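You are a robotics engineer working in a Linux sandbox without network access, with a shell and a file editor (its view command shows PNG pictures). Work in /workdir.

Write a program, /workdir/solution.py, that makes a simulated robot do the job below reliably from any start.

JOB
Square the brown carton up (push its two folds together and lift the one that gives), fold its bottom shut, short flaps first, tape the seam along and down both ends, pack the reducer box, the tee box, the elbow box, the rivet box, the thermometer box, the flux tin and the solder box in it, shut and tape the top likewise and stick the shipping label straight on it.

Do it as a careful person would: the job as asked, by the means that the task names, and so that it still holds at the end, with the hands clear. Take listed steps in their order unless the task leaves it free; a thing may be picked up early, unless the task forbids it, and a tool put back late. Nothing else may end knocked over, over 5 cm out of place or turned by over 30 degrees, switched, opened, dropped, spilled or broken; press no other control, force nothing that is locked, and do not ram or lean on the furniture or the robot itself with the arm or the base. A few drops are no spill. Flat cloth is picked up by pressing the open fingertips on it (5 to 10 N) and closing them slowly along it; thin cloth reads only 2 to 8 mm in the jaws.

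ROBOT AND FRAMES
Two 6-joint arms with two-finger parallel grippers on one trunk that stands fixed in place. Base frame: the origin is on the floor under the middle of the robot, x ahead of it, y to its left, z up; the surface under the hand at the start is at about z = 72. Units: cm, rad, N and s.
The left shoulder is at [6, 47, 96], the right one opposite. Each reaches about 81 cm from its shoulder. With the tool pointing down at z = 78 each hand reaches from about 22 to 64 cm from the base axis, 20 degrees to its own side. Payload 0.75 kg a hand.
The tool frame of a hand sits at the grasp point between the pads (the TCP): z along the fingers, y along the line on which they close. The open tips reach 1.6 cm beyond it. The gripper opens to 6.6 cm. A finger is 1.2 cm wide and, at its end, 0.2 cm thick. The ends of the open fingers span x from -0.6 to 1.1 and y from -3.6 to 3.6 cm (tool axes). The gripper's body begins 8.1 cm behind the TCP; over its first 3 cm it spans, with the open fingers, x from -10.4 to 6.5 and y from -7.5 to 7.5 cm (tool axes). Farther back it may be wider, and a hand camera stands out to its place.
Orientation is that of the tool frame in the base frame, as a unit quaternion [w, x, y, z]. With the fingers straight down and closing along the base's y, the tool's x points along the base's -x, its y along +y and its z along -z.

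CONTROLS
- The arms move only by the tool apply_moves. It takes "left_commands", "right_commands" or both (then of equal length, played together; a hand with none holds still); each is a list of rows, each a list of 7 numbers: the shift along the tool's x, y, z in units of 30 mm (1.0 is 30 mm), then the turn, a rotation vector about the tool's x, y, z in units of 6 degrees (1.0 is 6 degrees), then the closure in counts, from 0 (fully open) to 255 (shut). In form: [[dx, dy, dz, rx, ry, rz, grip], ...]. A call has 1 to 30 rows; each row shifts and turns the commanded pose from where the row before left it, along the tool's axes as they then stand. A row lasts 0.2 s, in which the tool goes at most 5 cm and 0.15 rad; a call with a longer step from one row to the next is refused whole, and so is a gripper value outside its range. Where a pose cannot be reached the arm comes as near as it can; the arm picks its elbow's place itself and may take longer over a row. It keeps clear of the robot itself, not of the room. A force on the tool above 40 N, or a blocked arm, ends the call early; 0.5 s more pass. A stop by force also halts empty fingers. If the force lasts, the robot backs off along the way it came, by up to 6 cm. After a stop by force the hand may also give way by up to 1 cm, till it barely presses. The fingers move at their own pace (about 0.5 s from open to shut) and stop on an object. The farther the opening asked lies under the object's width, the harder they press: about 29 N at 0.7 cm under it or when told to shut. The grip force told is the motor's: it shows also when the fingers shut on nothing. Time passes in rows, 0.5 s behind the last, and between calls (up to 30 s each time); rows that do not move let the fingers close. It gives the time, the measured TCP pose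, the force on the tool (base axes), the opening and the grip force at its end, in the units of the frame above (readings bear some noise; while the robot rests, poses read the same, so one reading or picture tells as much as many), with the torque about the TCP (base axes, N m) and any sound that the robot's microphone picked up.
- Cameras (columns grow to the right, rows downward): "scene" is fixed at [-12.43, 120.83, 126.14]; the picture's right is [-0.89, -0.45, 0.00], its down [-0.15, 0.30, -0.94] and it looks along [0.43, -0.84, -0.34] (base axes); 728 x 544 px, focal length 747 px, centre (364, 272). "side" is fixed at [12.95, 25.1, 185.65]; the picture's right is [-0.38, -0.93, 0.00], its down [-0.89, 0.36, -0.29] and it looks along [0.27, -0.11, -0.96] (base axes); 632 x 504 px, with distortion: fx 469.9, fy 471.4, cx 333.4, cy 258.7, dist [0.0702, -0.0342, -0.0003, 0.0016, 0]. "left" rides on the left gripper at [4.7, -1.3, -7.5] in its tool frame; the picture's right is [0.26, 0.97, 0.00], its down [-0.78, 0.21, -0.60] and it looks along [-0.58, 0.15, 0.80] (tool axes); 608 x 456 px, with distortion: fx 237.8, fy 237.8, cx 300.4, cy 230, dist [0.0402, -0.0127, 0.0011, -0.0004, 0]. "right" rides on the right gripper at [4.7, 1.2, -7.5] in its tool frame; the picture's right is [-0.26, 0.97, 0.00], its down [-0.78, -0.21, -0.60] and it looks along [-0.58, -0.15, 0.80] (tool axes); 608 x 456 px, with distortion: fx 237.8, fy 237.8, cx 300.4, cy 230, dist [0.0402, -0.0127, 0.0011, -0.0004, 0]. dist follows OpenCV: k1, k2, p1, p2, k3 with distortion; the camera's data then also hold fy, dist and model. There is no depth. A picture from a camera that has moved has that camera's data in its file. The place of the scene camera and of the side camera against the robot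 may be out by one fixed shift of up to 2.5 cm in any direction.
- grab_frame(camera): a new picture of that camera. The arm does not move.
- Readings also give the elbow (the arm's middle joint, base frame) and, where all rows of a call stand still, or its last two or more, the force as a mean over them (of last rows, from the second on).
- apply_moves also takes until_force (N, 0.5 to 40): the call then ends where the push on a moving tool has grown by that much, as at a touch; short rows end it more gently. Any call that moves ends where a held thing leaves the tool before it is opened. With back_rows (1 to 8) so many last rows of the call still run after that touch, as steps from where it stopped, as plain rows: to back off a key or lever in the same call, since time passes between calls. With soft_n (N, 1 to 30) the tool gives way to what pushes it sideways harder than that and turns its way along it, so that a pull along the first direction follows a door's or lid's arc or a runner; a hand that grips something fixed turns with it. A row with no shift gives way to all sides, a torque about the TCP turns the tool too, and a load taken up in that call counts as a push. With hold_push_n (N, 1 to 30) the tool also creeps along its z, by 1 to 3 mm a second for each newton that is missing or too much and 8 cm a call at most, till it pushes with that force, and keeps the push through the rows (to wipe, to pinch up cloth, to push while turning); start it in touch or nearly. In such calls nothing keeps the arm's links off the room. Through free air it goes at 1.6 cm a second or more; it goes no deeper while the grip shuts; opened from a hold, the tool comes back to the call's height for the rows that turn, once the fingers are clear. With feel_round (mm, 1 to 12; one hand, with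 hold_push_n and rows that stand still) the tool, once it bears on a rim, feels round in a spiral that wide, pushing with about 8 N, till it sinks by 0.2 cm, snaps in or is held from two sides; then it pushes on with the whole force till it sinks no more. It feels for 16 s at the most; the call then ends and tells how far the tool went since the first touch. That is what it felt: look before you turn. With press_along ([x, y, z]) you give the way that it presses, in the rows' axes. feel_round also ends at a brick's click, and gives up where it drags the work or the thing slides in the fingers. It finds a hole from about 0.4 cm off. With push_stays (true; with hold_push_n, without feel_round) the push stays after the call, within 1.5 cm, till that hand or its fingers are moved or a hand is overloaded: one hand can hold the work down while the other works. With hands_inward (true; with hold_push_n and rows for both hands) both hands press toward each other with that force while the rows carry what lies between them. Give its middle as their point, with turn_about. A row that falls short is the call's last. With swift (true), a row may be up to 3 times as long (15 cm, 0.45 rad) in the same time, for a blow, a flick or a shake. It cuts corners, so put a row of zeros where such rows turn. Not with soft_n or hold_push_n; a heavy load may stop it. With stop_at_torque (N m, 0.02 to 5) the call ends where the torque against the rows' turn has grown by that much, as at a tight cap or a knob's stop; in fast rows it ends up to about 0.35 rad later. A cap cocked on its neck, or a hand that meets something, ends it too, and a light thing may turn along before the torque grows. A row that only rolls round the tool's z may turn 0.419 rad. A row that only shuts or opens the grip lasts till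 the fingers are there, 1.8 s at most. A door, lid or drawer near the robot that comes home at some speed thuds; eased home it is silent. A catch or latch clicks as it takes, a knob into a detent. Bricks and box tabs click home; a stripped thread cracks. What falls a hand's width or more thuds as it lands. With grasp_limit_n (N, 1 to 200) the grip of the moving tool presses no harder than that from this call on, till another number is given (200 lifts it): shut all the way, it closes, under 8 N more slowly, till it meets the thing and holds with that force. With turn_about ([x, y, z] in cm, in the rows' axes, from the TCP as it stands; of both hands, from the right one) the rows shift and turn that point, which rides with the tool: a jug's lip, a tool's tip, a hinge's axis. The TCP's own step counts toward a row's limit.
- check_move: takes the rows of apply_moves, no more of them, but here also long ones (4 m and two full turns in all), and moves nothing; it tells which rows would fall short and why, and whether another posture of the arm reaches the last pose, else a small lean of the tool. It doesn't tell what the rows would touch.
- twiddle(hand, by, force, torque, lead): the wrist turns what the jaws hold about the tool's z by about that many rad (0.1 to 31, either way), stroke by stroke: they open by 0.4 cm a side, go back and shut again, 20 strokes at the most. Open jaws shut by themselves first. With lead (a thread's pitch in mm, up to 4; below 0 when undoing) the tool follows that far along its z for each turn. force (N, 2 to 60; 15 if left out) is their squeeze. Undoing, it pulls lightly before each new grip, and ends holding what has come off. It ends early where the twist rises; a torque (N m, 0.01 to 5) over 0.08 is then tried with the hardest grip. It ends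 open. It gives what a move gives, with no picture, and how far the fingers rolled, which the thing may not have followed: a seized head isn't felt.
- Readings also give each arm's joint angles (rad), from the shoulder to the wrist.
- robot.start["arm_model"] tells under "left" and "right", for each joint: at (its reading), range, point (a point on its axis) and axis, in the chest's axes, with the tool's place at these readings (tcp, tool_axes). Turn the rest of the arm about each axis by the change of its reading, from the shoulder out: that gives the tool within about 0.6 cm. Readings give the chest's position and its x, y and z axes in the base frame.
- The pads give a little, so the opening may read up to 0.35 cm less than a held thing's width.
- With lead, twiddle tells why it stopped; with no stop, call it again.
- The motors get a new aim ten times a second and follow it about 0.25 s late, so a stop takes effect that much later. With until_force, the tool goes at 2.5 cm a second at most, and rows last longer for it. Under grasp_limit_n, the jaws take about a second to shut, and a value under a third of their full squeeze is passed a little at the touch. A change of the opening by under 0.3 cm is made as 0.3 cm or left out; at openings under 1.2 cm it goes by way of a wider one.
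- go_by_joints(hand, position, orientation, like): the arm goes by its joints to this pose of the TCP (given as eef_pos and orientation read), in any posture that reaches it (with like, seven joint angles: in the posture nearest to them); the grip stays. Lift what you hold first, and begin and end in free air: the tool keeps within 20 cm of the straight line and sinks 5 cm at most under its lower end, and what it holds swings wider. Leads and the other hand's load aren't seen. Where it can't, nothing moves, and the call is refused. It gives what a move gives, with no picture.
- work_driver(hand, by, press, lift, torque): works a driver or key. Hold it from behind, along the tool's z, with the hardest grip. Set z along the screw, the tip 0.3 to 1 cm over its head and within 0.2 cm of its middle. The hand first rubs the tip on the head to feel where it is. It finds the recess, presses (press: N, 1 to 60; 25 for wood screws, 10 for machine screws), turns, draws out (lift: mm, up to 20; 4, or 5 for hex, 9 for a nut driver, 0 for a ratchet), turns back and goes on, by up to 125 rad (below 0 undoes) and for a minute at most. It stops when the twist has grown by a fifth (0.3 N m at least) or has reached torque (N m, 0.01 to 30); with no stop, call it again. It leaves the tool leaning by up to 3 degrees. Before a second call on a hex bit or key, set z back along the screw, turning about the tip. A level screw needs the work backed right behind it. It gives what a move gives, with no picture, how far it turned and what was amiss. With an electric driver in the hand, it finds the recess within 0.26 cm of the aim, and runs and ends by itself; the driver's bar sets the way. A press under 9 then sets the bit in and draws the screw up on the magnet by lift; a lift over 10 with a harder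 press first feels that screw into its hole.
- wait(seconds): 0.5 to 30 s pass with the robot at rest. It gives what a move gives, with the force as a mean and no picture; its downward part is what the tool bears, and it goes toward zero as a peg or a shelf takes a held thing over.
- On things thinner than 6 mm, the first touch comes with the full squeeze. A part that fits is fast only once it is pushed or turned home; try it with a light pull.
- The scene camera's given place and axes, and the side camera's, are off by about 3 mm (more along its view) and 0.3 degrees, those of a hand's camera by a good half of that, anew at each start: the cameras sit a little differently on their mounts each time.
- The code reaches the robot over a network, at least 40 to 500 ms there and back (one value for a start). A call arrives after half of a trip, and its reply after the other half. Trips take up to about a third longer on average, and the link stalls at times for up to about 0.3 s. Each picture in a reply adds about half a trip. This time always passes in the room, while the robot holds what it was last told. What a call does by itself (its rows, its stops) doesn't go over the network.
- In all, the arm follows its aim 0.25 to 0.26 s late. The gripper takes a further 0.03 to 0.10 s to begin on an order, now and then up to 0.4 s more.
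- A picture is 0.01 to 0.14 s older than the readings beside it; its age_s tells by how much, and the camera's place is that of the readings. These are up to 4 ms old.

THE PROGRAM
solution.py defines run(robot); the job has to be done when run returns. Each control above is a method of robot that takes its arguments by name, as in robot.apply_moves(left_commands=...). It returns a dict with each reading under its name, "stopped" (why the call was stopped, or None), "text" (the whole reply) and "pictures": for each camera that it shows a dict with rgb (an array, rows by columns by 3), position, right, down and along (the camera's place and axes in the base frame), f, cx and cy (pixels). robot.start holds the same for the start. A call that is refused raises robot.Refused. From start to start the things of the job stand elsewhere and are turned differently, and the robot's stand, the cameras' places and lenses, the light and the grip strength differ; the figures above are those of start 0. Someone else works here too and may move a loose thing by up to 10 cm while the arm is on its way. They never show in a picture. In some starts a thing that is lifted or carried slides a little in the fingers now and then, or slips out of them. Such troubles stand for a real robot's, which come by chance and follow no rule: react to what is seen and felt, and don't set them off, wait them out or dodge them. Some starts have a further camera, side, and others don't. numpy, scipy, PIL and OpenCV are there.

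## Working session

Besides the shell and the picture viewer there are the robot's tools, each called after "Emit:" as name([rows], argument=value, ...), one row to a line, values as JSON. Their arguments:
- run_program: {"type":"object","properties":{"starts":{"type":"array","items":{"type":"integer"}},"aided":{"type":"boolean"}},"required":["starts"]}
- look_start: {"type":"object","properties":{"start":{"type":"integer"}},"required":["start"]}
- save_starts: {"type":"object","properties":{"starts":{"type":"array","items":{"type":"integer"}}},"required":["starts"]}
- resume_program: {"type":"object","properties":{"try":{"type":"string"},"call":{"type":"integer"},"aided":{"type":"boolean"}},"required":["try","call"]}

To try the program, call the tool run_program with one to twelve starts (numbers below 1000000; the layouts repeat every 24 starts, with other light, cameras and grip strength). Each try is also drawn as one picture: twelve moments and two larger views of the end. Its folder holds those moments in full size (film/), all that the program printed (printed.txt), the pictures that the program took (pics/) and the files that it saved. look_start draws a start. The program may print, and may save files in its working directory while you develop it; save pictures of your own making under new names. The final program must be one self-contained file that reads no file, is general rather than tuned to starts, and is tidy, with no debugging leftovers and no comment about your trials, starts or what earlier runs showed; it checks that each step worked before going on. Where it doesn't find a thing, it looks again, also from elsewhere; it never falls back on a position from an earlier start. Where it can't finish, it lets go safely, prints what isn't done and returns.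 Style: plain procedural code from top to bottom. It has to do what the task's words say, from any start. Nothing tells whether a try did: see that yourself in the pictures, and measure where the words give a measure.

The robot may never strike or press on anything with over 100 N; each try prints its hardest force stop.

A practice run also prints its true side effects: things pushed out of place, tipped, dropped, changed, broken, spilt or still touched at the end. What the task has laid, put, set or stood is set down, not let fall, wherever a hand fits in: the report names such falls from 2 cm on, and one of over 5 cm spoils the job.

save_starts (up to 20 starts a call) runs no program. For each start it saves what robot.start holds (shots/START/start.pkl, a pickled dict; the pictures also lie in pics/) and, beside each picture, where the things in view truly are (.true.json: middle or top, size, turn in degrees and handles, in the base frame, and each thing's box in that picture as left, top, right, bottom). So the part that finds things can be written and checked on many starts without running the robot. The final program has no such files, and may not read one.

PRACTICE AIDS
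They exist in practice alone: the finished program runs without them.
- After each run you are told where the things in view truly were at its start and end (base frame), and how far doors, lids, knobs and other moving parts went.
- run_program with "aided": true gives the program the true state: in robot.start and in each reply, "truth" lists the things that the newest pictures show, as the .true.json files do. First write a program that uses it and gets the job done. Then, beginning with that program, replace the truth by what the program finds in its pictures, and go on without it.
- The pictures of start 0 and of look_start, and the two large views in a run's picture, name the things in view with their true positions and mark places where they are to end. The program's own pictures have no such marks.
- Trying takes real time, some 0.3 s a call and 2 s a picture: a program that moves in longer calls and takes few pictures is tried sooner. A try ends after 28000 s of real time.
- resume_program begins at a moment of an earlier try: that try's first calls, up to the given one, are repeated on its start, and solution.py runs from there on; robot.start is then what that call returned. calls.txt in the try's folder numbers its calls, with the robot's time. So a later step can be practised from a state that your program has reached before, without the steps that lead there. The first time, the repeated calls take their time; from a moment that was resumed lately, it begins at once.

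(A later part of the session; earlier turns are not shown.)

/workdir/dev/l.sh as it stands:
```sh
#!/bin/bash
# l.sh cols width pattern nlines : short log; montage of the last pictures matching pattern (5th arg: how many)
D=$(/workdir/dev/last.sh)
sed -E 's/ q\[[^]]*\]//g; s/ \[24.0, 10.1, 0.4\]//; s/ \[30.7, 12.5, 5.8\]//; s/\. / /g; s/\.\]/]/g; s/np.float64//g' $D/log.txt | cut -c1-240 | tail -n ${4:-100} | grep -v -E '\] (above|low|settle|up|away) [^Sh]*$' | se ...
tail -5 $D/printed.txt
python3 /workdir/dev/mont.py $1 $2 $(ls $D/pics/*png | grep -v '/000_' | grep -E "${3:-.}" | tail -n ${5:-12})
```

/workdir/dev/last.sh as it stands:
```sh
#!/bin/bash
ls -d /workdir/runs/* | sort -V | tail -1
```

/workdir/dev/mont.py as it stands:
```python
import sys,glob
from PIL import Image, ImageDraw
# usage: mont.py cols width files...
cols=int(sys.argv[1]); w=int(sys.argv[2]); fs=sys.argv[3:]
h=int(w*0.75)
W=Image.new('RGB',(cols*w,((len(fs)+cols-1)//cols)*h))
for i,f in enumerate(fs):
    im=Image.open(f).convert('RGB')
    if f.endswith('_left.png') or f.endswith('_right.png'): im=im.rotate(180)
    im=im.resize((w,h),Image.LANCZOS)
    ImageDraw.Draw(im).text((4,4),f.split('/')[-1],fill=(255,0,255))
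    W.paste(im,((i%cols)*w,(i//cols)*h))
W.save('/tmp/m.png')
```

Emit:
resume_program(try="052_start8", call=314, aided=true)

```text
start 8: the program ran to its end; ended at 817 s after 88 calls; force stops 1, the hardest at 40 N; side effects: order board was pushed out of place; picture: runs/054_start8/film.png
truly, at the start (base frame, cm): brown carton middle [45.4, 2.7, 72.2], turned -90.0 degrees; reducer box middle [32.1, 45.3, 75.2], turned 9.0 degrees; brown carton inside top [41.0, 2.7, 80.8], turned -90.0 degrees; tee box middle [42.4, 46.7, 74.8], turned 4.0 degrees; elbow box middle [33.1, 37.6, 74.6], turned 8.0 degrees; rivet box middle [43.5, 39.0, 74.5], turned 11.0 degrees; thermometer box middle [34.2, 29.9, 74.7], turned 5.0 degrees; flux tin middle [44.5, 31.2, 74.6], turned 7.0 degrees; solder box middle [35.2, 22.1, 75.0], turned 10.0 degrees; shipping label middle [54.9, -49.4, 80.7], turned -80.0 degrees; brown carton front bottom flap middle [36.1, 2.7, 72.2], turned to 0.0 degrees (shut 90.0, open 0.0); brown carton left bottom flap middle [36.4, 6.2, 72.9], turned to 0.0 degrees (shut 90.0, open 0.0); brown carton back bottom flap middle [36.1, -14.3, 73.2], turned to 0.0 degrees (shut 90.0, open 0.0); brown carton left wall middle [45.4, 6.2, 72.9], turned to 2.0 degrees (shut 90.0, open 0.0); order board middle [38.8, 34.4, 72.6], turned 7.0 degrees; brown carton back wall middle [45.5, -14.3, 73.2], turned to 178.0 degrees (shut 90.0, open 0.0)
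truly, at the end (base frame, cm): brown carton middle [40.1, 24.3, 77.2], turned -64.0 degrees; reducer box middle [39.2, 15.7, 74.7], turned 113.0 degrees; brown carton inside top [32.3, 20.6, 72.8], turned -64.0 degrees; rivet box middle [32.5, 11.1, 74.0], turned 115.0 degrees; thermometer box middle [36.0, 22.4, 74.0], turned -66.0 degrees; flux tin middle [28.1, 14.7, 74.0], turned -1.0 degrees; shipping label middle [54.9, -49.4, 80.7], turned -81.0 degrees; brown carton front top flap middle [37.4, 23.0, 85.4], turned to 43.4 degrees (shut 90.0, open 0.0); red tape gun middle [49.2, -39.7, 76.1], turned 20.0 degrees; tape board middle [46.9, -43.6, 72.6], turned -81.0 degrees; label feeder middle [57.5, -49.0, 76.9], turned -81.0 degrees; brown carton left top flap middle [29.1, 27.4, 82.0], turned to 88.7 degrees (shut 90.0, open 0.0); brown carton right top flap middle [35.7, 13.1, 82.0], turned to 88.9 degrees (shut 90.0, open 0.0); brown carton back top flap middle [27.8, 17.7, 84.9], turned to 53.0 degrees (shut 90.0, open 0.0); brown carton left wall middle [27.1, 31.3, 77.2], turned to 87.8 degrees (shut 90.0, open 0.0); brown carton front bottom flap middle [36.2, 22.4, 72.2], turned to 90.0 degrees (shut 90.0, open 0.0)
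truly, parts that move: brown carton front bottom flap turns from 90 (shut) to 0 (open) degrees: 0 at the start, 0 to 90 on the way, 90 at the end; brown carton left bottom flap turns from 90 (shut) to 0 (open) degrees: 0 at the start, 0 to 89.7 on the way, 89.7 at the end; brown carton back bottom flap turns from 90 (shut) to 0 (open) degrees: 0 at the start, 0 to 90 on the way, 90 at the end; brown carton left wall turns from 90 (shut) to 0 (open) degrees: 2 at the start, 2 to 87.8 on the way, 87.8 at the end; brown carton back wall turns from 90 (shut) to 0 (open) degrees: 178 at the start, 92.2 to 178 on the way, 92.2 at the end; brown carton right top flap turns from 90 (shut) to 0 (open) degrees: 0 at the start, 0 to 119 on the way, 88.9 at the end; brown carton right wall turns from 90 (shut) to 0 (open) degrees: 87.7 at the start, 87.7 to 87.8 on the way, 87.8 at the end; brown carton left top flap turns from 90 (shut) to 0 (open) degrees: 0 at the start, 0 to 112.3 on the way, 88.7 at the end
```

```bash
cd /workdir; dev/l.sh 4 450 'scene|side' 120 12 | grep -v -E 'plan|shut|\] open|hop|CLEAR' | sed -E 's/ (left|right|back) wall=[0-9]*//g; s/ (left|right|front|back) b=90//g; s/ F\[[^]]*\]//g; s/ a[0-2] / /g' | cut -c1-130
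```

```text
[35.52  2.77 82.25] 88.0
[317 631] both l p[35.8 10 81.8] d[0.1 -0.2 0.1] r p[35.2 -4.4 86.9] d[-0 -0 -0.2] a0
   truth  C:[44.3, 2.9, 77.2] y-92.0 t90 left t=112 right t=58 back t=-9
[319 634] over l p[34.4 13.3 88 ] d[0 0.1 0.1] o6.6
[320 637] near l p[34.4 12.7 82.2] d[0 0.4 -0.4] o6.6
[321 639] far r p[35.1 -4.5 81.4] d[-0.2 0.3 -0 ] a0
   truth  C:[44.3, 2.8, 77.2] y-92.0 t90 right t=119 left t=97
[323 643] over r p[44.4 -5 94.2] d[-0.2 0 -0.1] o5.0
[326 648] press r p[43.7 -4.8 84 ] d[-0.1 0.2 0.4] o2.8
[327 650] pinch r p[44.1 -5 84.1] d[0.2 -0 0.5] o0.3
   truth  C:[44.0, 2.7, 77.2] y-93.0 t90 left t=96 front t=-4 right t=86
[329 654] fold r p[42.9 -5 83.4] d[0 -0.1 0.2] o0.3
   truth  C:[44.4, 2.6, 77.3] y-93.0 t90 left t=96 right t=87 front t=45
CHECKPOINT first call 330
[331 658] over l p[40.5 9.9 89.5] d[0.2 0.1 -0.1] a0
[332 660] take l p[39.8 10.2 88.7] d[0.6 0.4 0.2] a1
[334 665] out r p[38.8 -16.7 94 ] d[-0.1 0.1 -0.2] o1.4
   truth  C:[43.3, 2.8, 77.3] y-92.0 t90 left t=89 front t=52 back t=-9 right t=86
[336 668] back l p[37.4 9.9 84.1] d[0.1 0 0.1] a0
   truth  C:[43.3, 2.8, 77.2] y-92.0 t90 left t=90 front t=90 back t=-9
[340 675] pinch r p[25.5 -4.5 86.8] d[-0.2 0 0 ] o0.3
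[341 678] off l p[41.5 9.7 91.2] d[-0.2 0 -0.2] a0
   truth  C:[43.0, 2.5, 77.2] y-93.0 t90 back t=-1 right t=86 front t=51
[344 684] yaw r p[41.2 -9.4 87 ] d[-0 -0.1 0 ] o0.3
[345 685] set r p[41.2 -9.4 86.9] d[0 -0.1 0.2] o0.3
   truth  C:[43.8, 9.3, 77.2] y-33.0 t90 back t=-2 right t=86 front t=51
CHECKPOINT yawed call 346
[39.3   1.85 82.25] 147.0
[348 691] back l p[41.9 7.8 83.3] d[0.1 0.3 0.3] o6.6
   truth  C:[43.8, 9.3, 77.2] y-33.0 t90 front t=90 back t=-1 left t=90 right t=90
[354 704] front r p[37.8 -0.7 84.1] d[0.1 -0 0.5] a1
   truth  C:[43.9, 9.1, 77.2] y-33.0 t90 back t=90 front t=90 left t=90 right t=90
[356 708] off r p[30.3 -12.1 101.3] d[0.1 -0.1 -0.2] l p[37.5 20 93.9] d[0.3 -0.1 -0.1] o6.6
   truth  C:[43.9, 9.1, 77.2] y-33.0 t90 front t=53 left t=89 back t=47
CHECKPOINT loose call 358
   truth  C:[43.9, 9.1, 77.2] y-33.0 t90 gun:[46.9, -33.7, 76.1] y11.0 t0 front t=53 left t=89 back t=47 right t=89
[368 731] roll r p[47.4 -34 88.5] d[0.2 -0.3 0.1] o2.2
[369 734] lift r p[49 -33.9 99.4] d[0.3 -0.3 -0.4] o2.2
[370 736] near r p[57 -8.9 104.5] d[-0.1 -0.1 0.1] o2.2
   gun in hand [ 6.1 -2  -0.7] [ 9.3 -1.6  0.7] roller [20.2  3.1  0.3]
[373 742] close l p[32.3 6.3 84.3] d[-0.2 0.1 -0 ] o6.5
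   truth  C:[43.9, 9.1, 77.2] y-33.0 t90 left t=90 gun:[58.6, -10.8, 98.6] y9.0 t93 front t=90 back t=90 right t=90
[375 745] turn r p[58.7 -9.5 96 ] d[0.1 -0.2 -0.1] o2.2
CHECKPOINT wall call 375
[376 747] touch r p[56.4 -7.7 95.1] d[-0.5 0.6 -1 ] o2.3 heard: rip
[377 751] upw r p[56.5 -7.3 100.5] d[-0.4 0.9 -1.1] a3 o2.3
[378 755] round r p[50.6 -4.4 101 ] d[0.2 -0.3 -3 ] a4 o2.3
[379 759] top r p[45.9 -1.7 100.9] d[2.2 -2 -3.1] a7 o2.7 heard: snap, rip
   roller at [-8.9 -1.2 -1 ] ['gun']
[381 764] lift l p[37.1 15.4 89.8] d[-0.4 -1 1.1] o6.6
[382 767] top r p[34.9 5.9 102 ] d[1.3 -1 -2 ] a5 o2.8
   roller at [ 4.5 -0  -0 ] ['gun']
   truth  C:[37.6, 19.8, 77.2] y-42.0 t90 front t=40 gun:[38.4, 3.0, 97.0] y-22.0 t93 right t=89 back t=53 left t=89
[384 770] over l p[45 6.7 87.8] d[-0.1 0.5 0.4] o3.1
[385 773] press l p[45.5 5.1 86.5] d[0 0 0] o3.0 STOP row 9 (left hand):  40 N (th
CHECKPOINT edge call 385
[386 780] round r p[32.9 9.7 98.3] d[11.3 -4.9 -3.1] a13 o2.3
[387 784] round r p[30.3 13.1 95 ] d[13.4 -4.5 -1.6] a15 o2.4
   roller at [-1.6 -0.3 -0 ] ['gun']
   truth  C:[43.8, 19.5, 77.2] y-57.0 t90 right t=89 gun:[34.2, 7.4, 94.1] y-42.0 t93 back t=46 front t=49 left t=89
[389 788] down r p[29.7 13.8 92.5] d[12.7 -3.9 0.5] a19 o2.5 heard: snap
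   roller at [-2.7  0.5  0.4] ['gun']
   truth  C:[43.8, 19.5, 77.2] y-57.0 t90 right t=89 back t=49 gun:[33.7, 8.1, 92.9] y-41.0 t94 front t=49 left t=89
CHECKPOINT tail call 390
[391 794] cut r p[38.3 5 96 ] d[10.6 -5.7 -1.5] a16 o2.3
   roller at [-2.6  0.2 -6.6] ['gun']
[393 798] off r p[36.1 6.3 103.2] d[7 -3.5 -2.9] a10 o2.2
[395 806] home r p[48.5 -39.7 93.5] d[1.6 -6 2.1] a8 o2.2
[396 811] unroll r p[43 -42.6 78.4] d[1.6 -5.5 2.1] a5 o2.1
   truth  C:[40.1, 24.3, 77.2] y-64.0 t90 gun:[49.9, -39.7, 78.4] y14.0 t10 front t=43 left t=89 right t=89 back t=53
   truth  C:[40.1, 24.3, 77.2] y-64.0 t90 front t=43 gun:[49.2, -39.7, 76.1] y20.0 t0 left t=89 right t=89 back t=53
CHECKPOINT taped call 402
```

```bash
cd /workdir
grep -E "^\[(17[5-9]|18[0-3]) |roller at" runs/043_start8/log.txt | head -12| cut -c1-150; grep -E "^\[(37[5-9]|38[0-6]) " runs/054_start8/log.txt | cut -c1-150;  D=$(dev/last.sh); python3 dev/mont.py 3 600 $(ls $D/pics/*side.png | tail -4 | head -3)
```

```text
[175 300] turn r p[57.7 -11.8 104.8] d[0.1 -0.1 1. ] a1 F[-6. -2. -2.] o2.2 q[0.5 0.4 1.7 -0.8 -0.5 0.8]
[176 302] touch r p[55.8 -9.7 103.6] d[-0.4 0.7 -0.2] a2 F[7. -0. -6.] o2.2 q[0.6 0.4 1.7 -0.7 -0.5 0.7]
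   roller at [-12.5   0.2  -5.9] ['red tape gun']
[178 305] upw r p[55.7 -9.4 106.2] d[-0.5 0.9 -0.5] a2 F[5. -2. -11.] o2.3 q[0.6 0.4 1.7 -0.7 -0.4 0.8]
[179 307] upw r p[55.5 -9.3 109.3] d[-0.6 1. -0.5] a3 F[4. -2. -9.] o2.3 q[0.6 0.3 1.6 -0.9 -0.3 1. ] heard: rip
   roller at [-12.1   0.3  -0. ] ['red tape gun']
[181 312] round r p[49.8 -4.5 112.2] d[-0.8 0.5 0. ] a2 F[5. 5. 6.] o2.2 q[0.8 0.2 1.6 -0.3 -0.2 0.2] heard: rip
   roller at [-9.1 -0.2  1.3] ['red tape gun']
[183 316] top r p[47.2 -2.1 112.3] d[-0.6 0.1 0.2] a1 F[1. -1. 4.] o2.2 q[0.9 0.2 1.6 0.1 -0.2 -0.3] heard: rip
   roller at [-6.  -0.3  1.3] ['red tape gun']
   roller at [-1.7 -0.1  1.3] ['red tape gun']
   roller at [11.6 -0.2  1.2] ['red tape gun']
[375 745] turn r p[58.7 -9.5 96. ] d[0.1 -0.2 -0.1] a0 F[-6. -3. -2.] o2.2 q[0.5 0.7 1.6 -0.9 -0.7 0.8]
[376 747] touch r p[56.4 -7.7 95.1] d[-0.5 0.6 -1. ] a2 F[10. 1. -8.] o2.3 q[0.5 0.7 1.6 -0.8 -0.7 0.8] heard: rip
[377 751] upw r p[56.5 -7.3 100.5] d[-0.4 0.9 -1.1] a3 F[4. -2. -10.] o2.3 q[0.5 0.6 1.6 -0.9 -0.6 0.9]
[378 755] round r p[50.6 -4.4 101. ] d[0.2 -0.3 -3. ] a4 F[10. 4. -8.] o2.3 q[0.7 0.4 1.7 -0.7 -0.5 0.4]
[379 759] top r p[45.9 -1.7 100.9] d[2.2 -2. -3.1] a7 F[13. 2. -9.] o2.7 q[0.8 0.4 1.8 -0.3 -0.5 0. ] heard: snap, rip
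[381 764] lift l p[37.1 15.4 89.8] d[-0.4 -1. 1.1] a2 F[3. -8. 5.] o6.6 q[0.7 0.2 2. 0.3 0.6 -0.6]
[382 767] top r p[34.9 5.9 102. ] d[1.3 -1. -2. ] a5 F[2. -8. -1.] o2.8 q[1.1 0.4 1.8 0.3 -0.5 -0.4]
[384 770] over l p[45. 6.7 87.8] d[-0.1 0.5 0.4] a2 F[-15. 15. 7.] o3.1 q[0.7 0.6 1.3 0.5 0.9 -1.3]
[385 773] press l p[45.5 5.1 86.5] d[0. 0. 0.] a0 F[4. -3. 0.] o3.0 q[0.7 0.7 1.3 0.5 0.9 -1.3] STOP row 9 (left hand): the force on the tool passed i
[386 780] round r p[32.9 9.7 98.3] d[11.3 -4.9 -3.1] a13 F[2. -18. 3.] o2.3 q[1.3 0.6 1.6 0.8 -0.7 -1.4]
```

View /tmp/m.png

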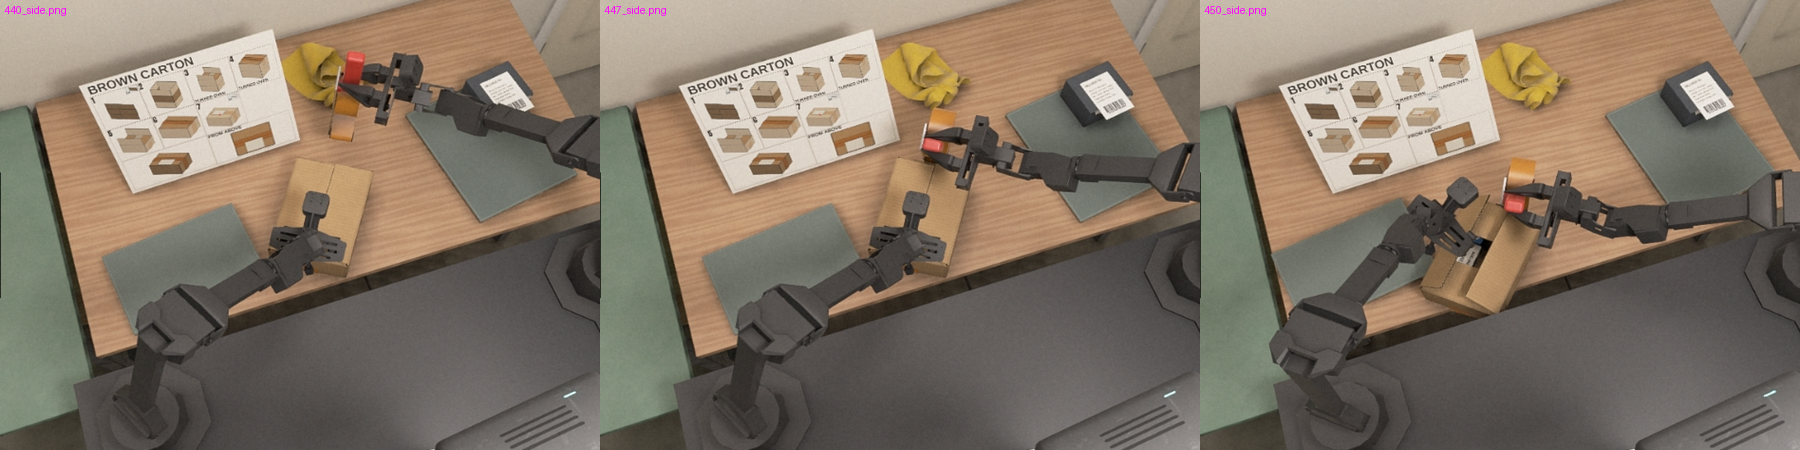

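```bash
cd /workdir; ls; ls dev; wc -l dev/*.py
```

```text
dev
pics
runs
shots
solution.py
start0
cal0.py
cal1.py
crop.py
dry.py
e1.py
e10.py
e11.py
e12.py
e13.py
e14.py
e15.py
e16.py
e17.py
e18.py
e19.py
e2.py
e20.py
e21.py
e22.py
e23.py
e24.py
e25.py
e26.py
e27.py
e28.py
e29.py
e3.py
e30.py
e31.py
e32.py
e4.py
e5.py
e6.py
e7.py
e8.py
e9.py
guns.pkl
l.sh
last.sh
lib0.py
lib1.py
m.sh
mont.py
v.sh
vis0.py
   58 dev/cal0.py
   93 dev/cal1.py
   10 dev/crop.py
   34 dev/dry.py
   40 dev/e1.py
   23 dev/e10.py
   19 dev/e11.py
   28 dev/e12.py
   21 dev/e13.py
   25 dev/e14.py
   53 dev/e15.py
   56 dev/e16.py
   44 dev/e17.py
   35 dev/e18.py
   26 dev/e19.py
   14 dev/e2.py
   17 dev/e20.py
   16 dev/e21.py
   12 dev/e22.py
   23 dev/e23.py
   16 dev/e24.py
   20 dev/e25.py
   13 dev/e26.py
    7 dev/e27.py
   10 dev/e28.py
   14 dev/e29.py
   15 dev/e3.py
   23 dev/e30.py
    5 dev/e31.py
   82 dev/e32.py
   27 dev/e4.py
   32 dev/e5.py
   19 dev/e6.py
   29 dev/e7.py
   18 dev/e8.py
   24 dev/e9.py
   18 dev/lib0.py
  443 dev/lib1.py
   13 dev/mont.py
   34 dev/vis0.py
 1509 total
```

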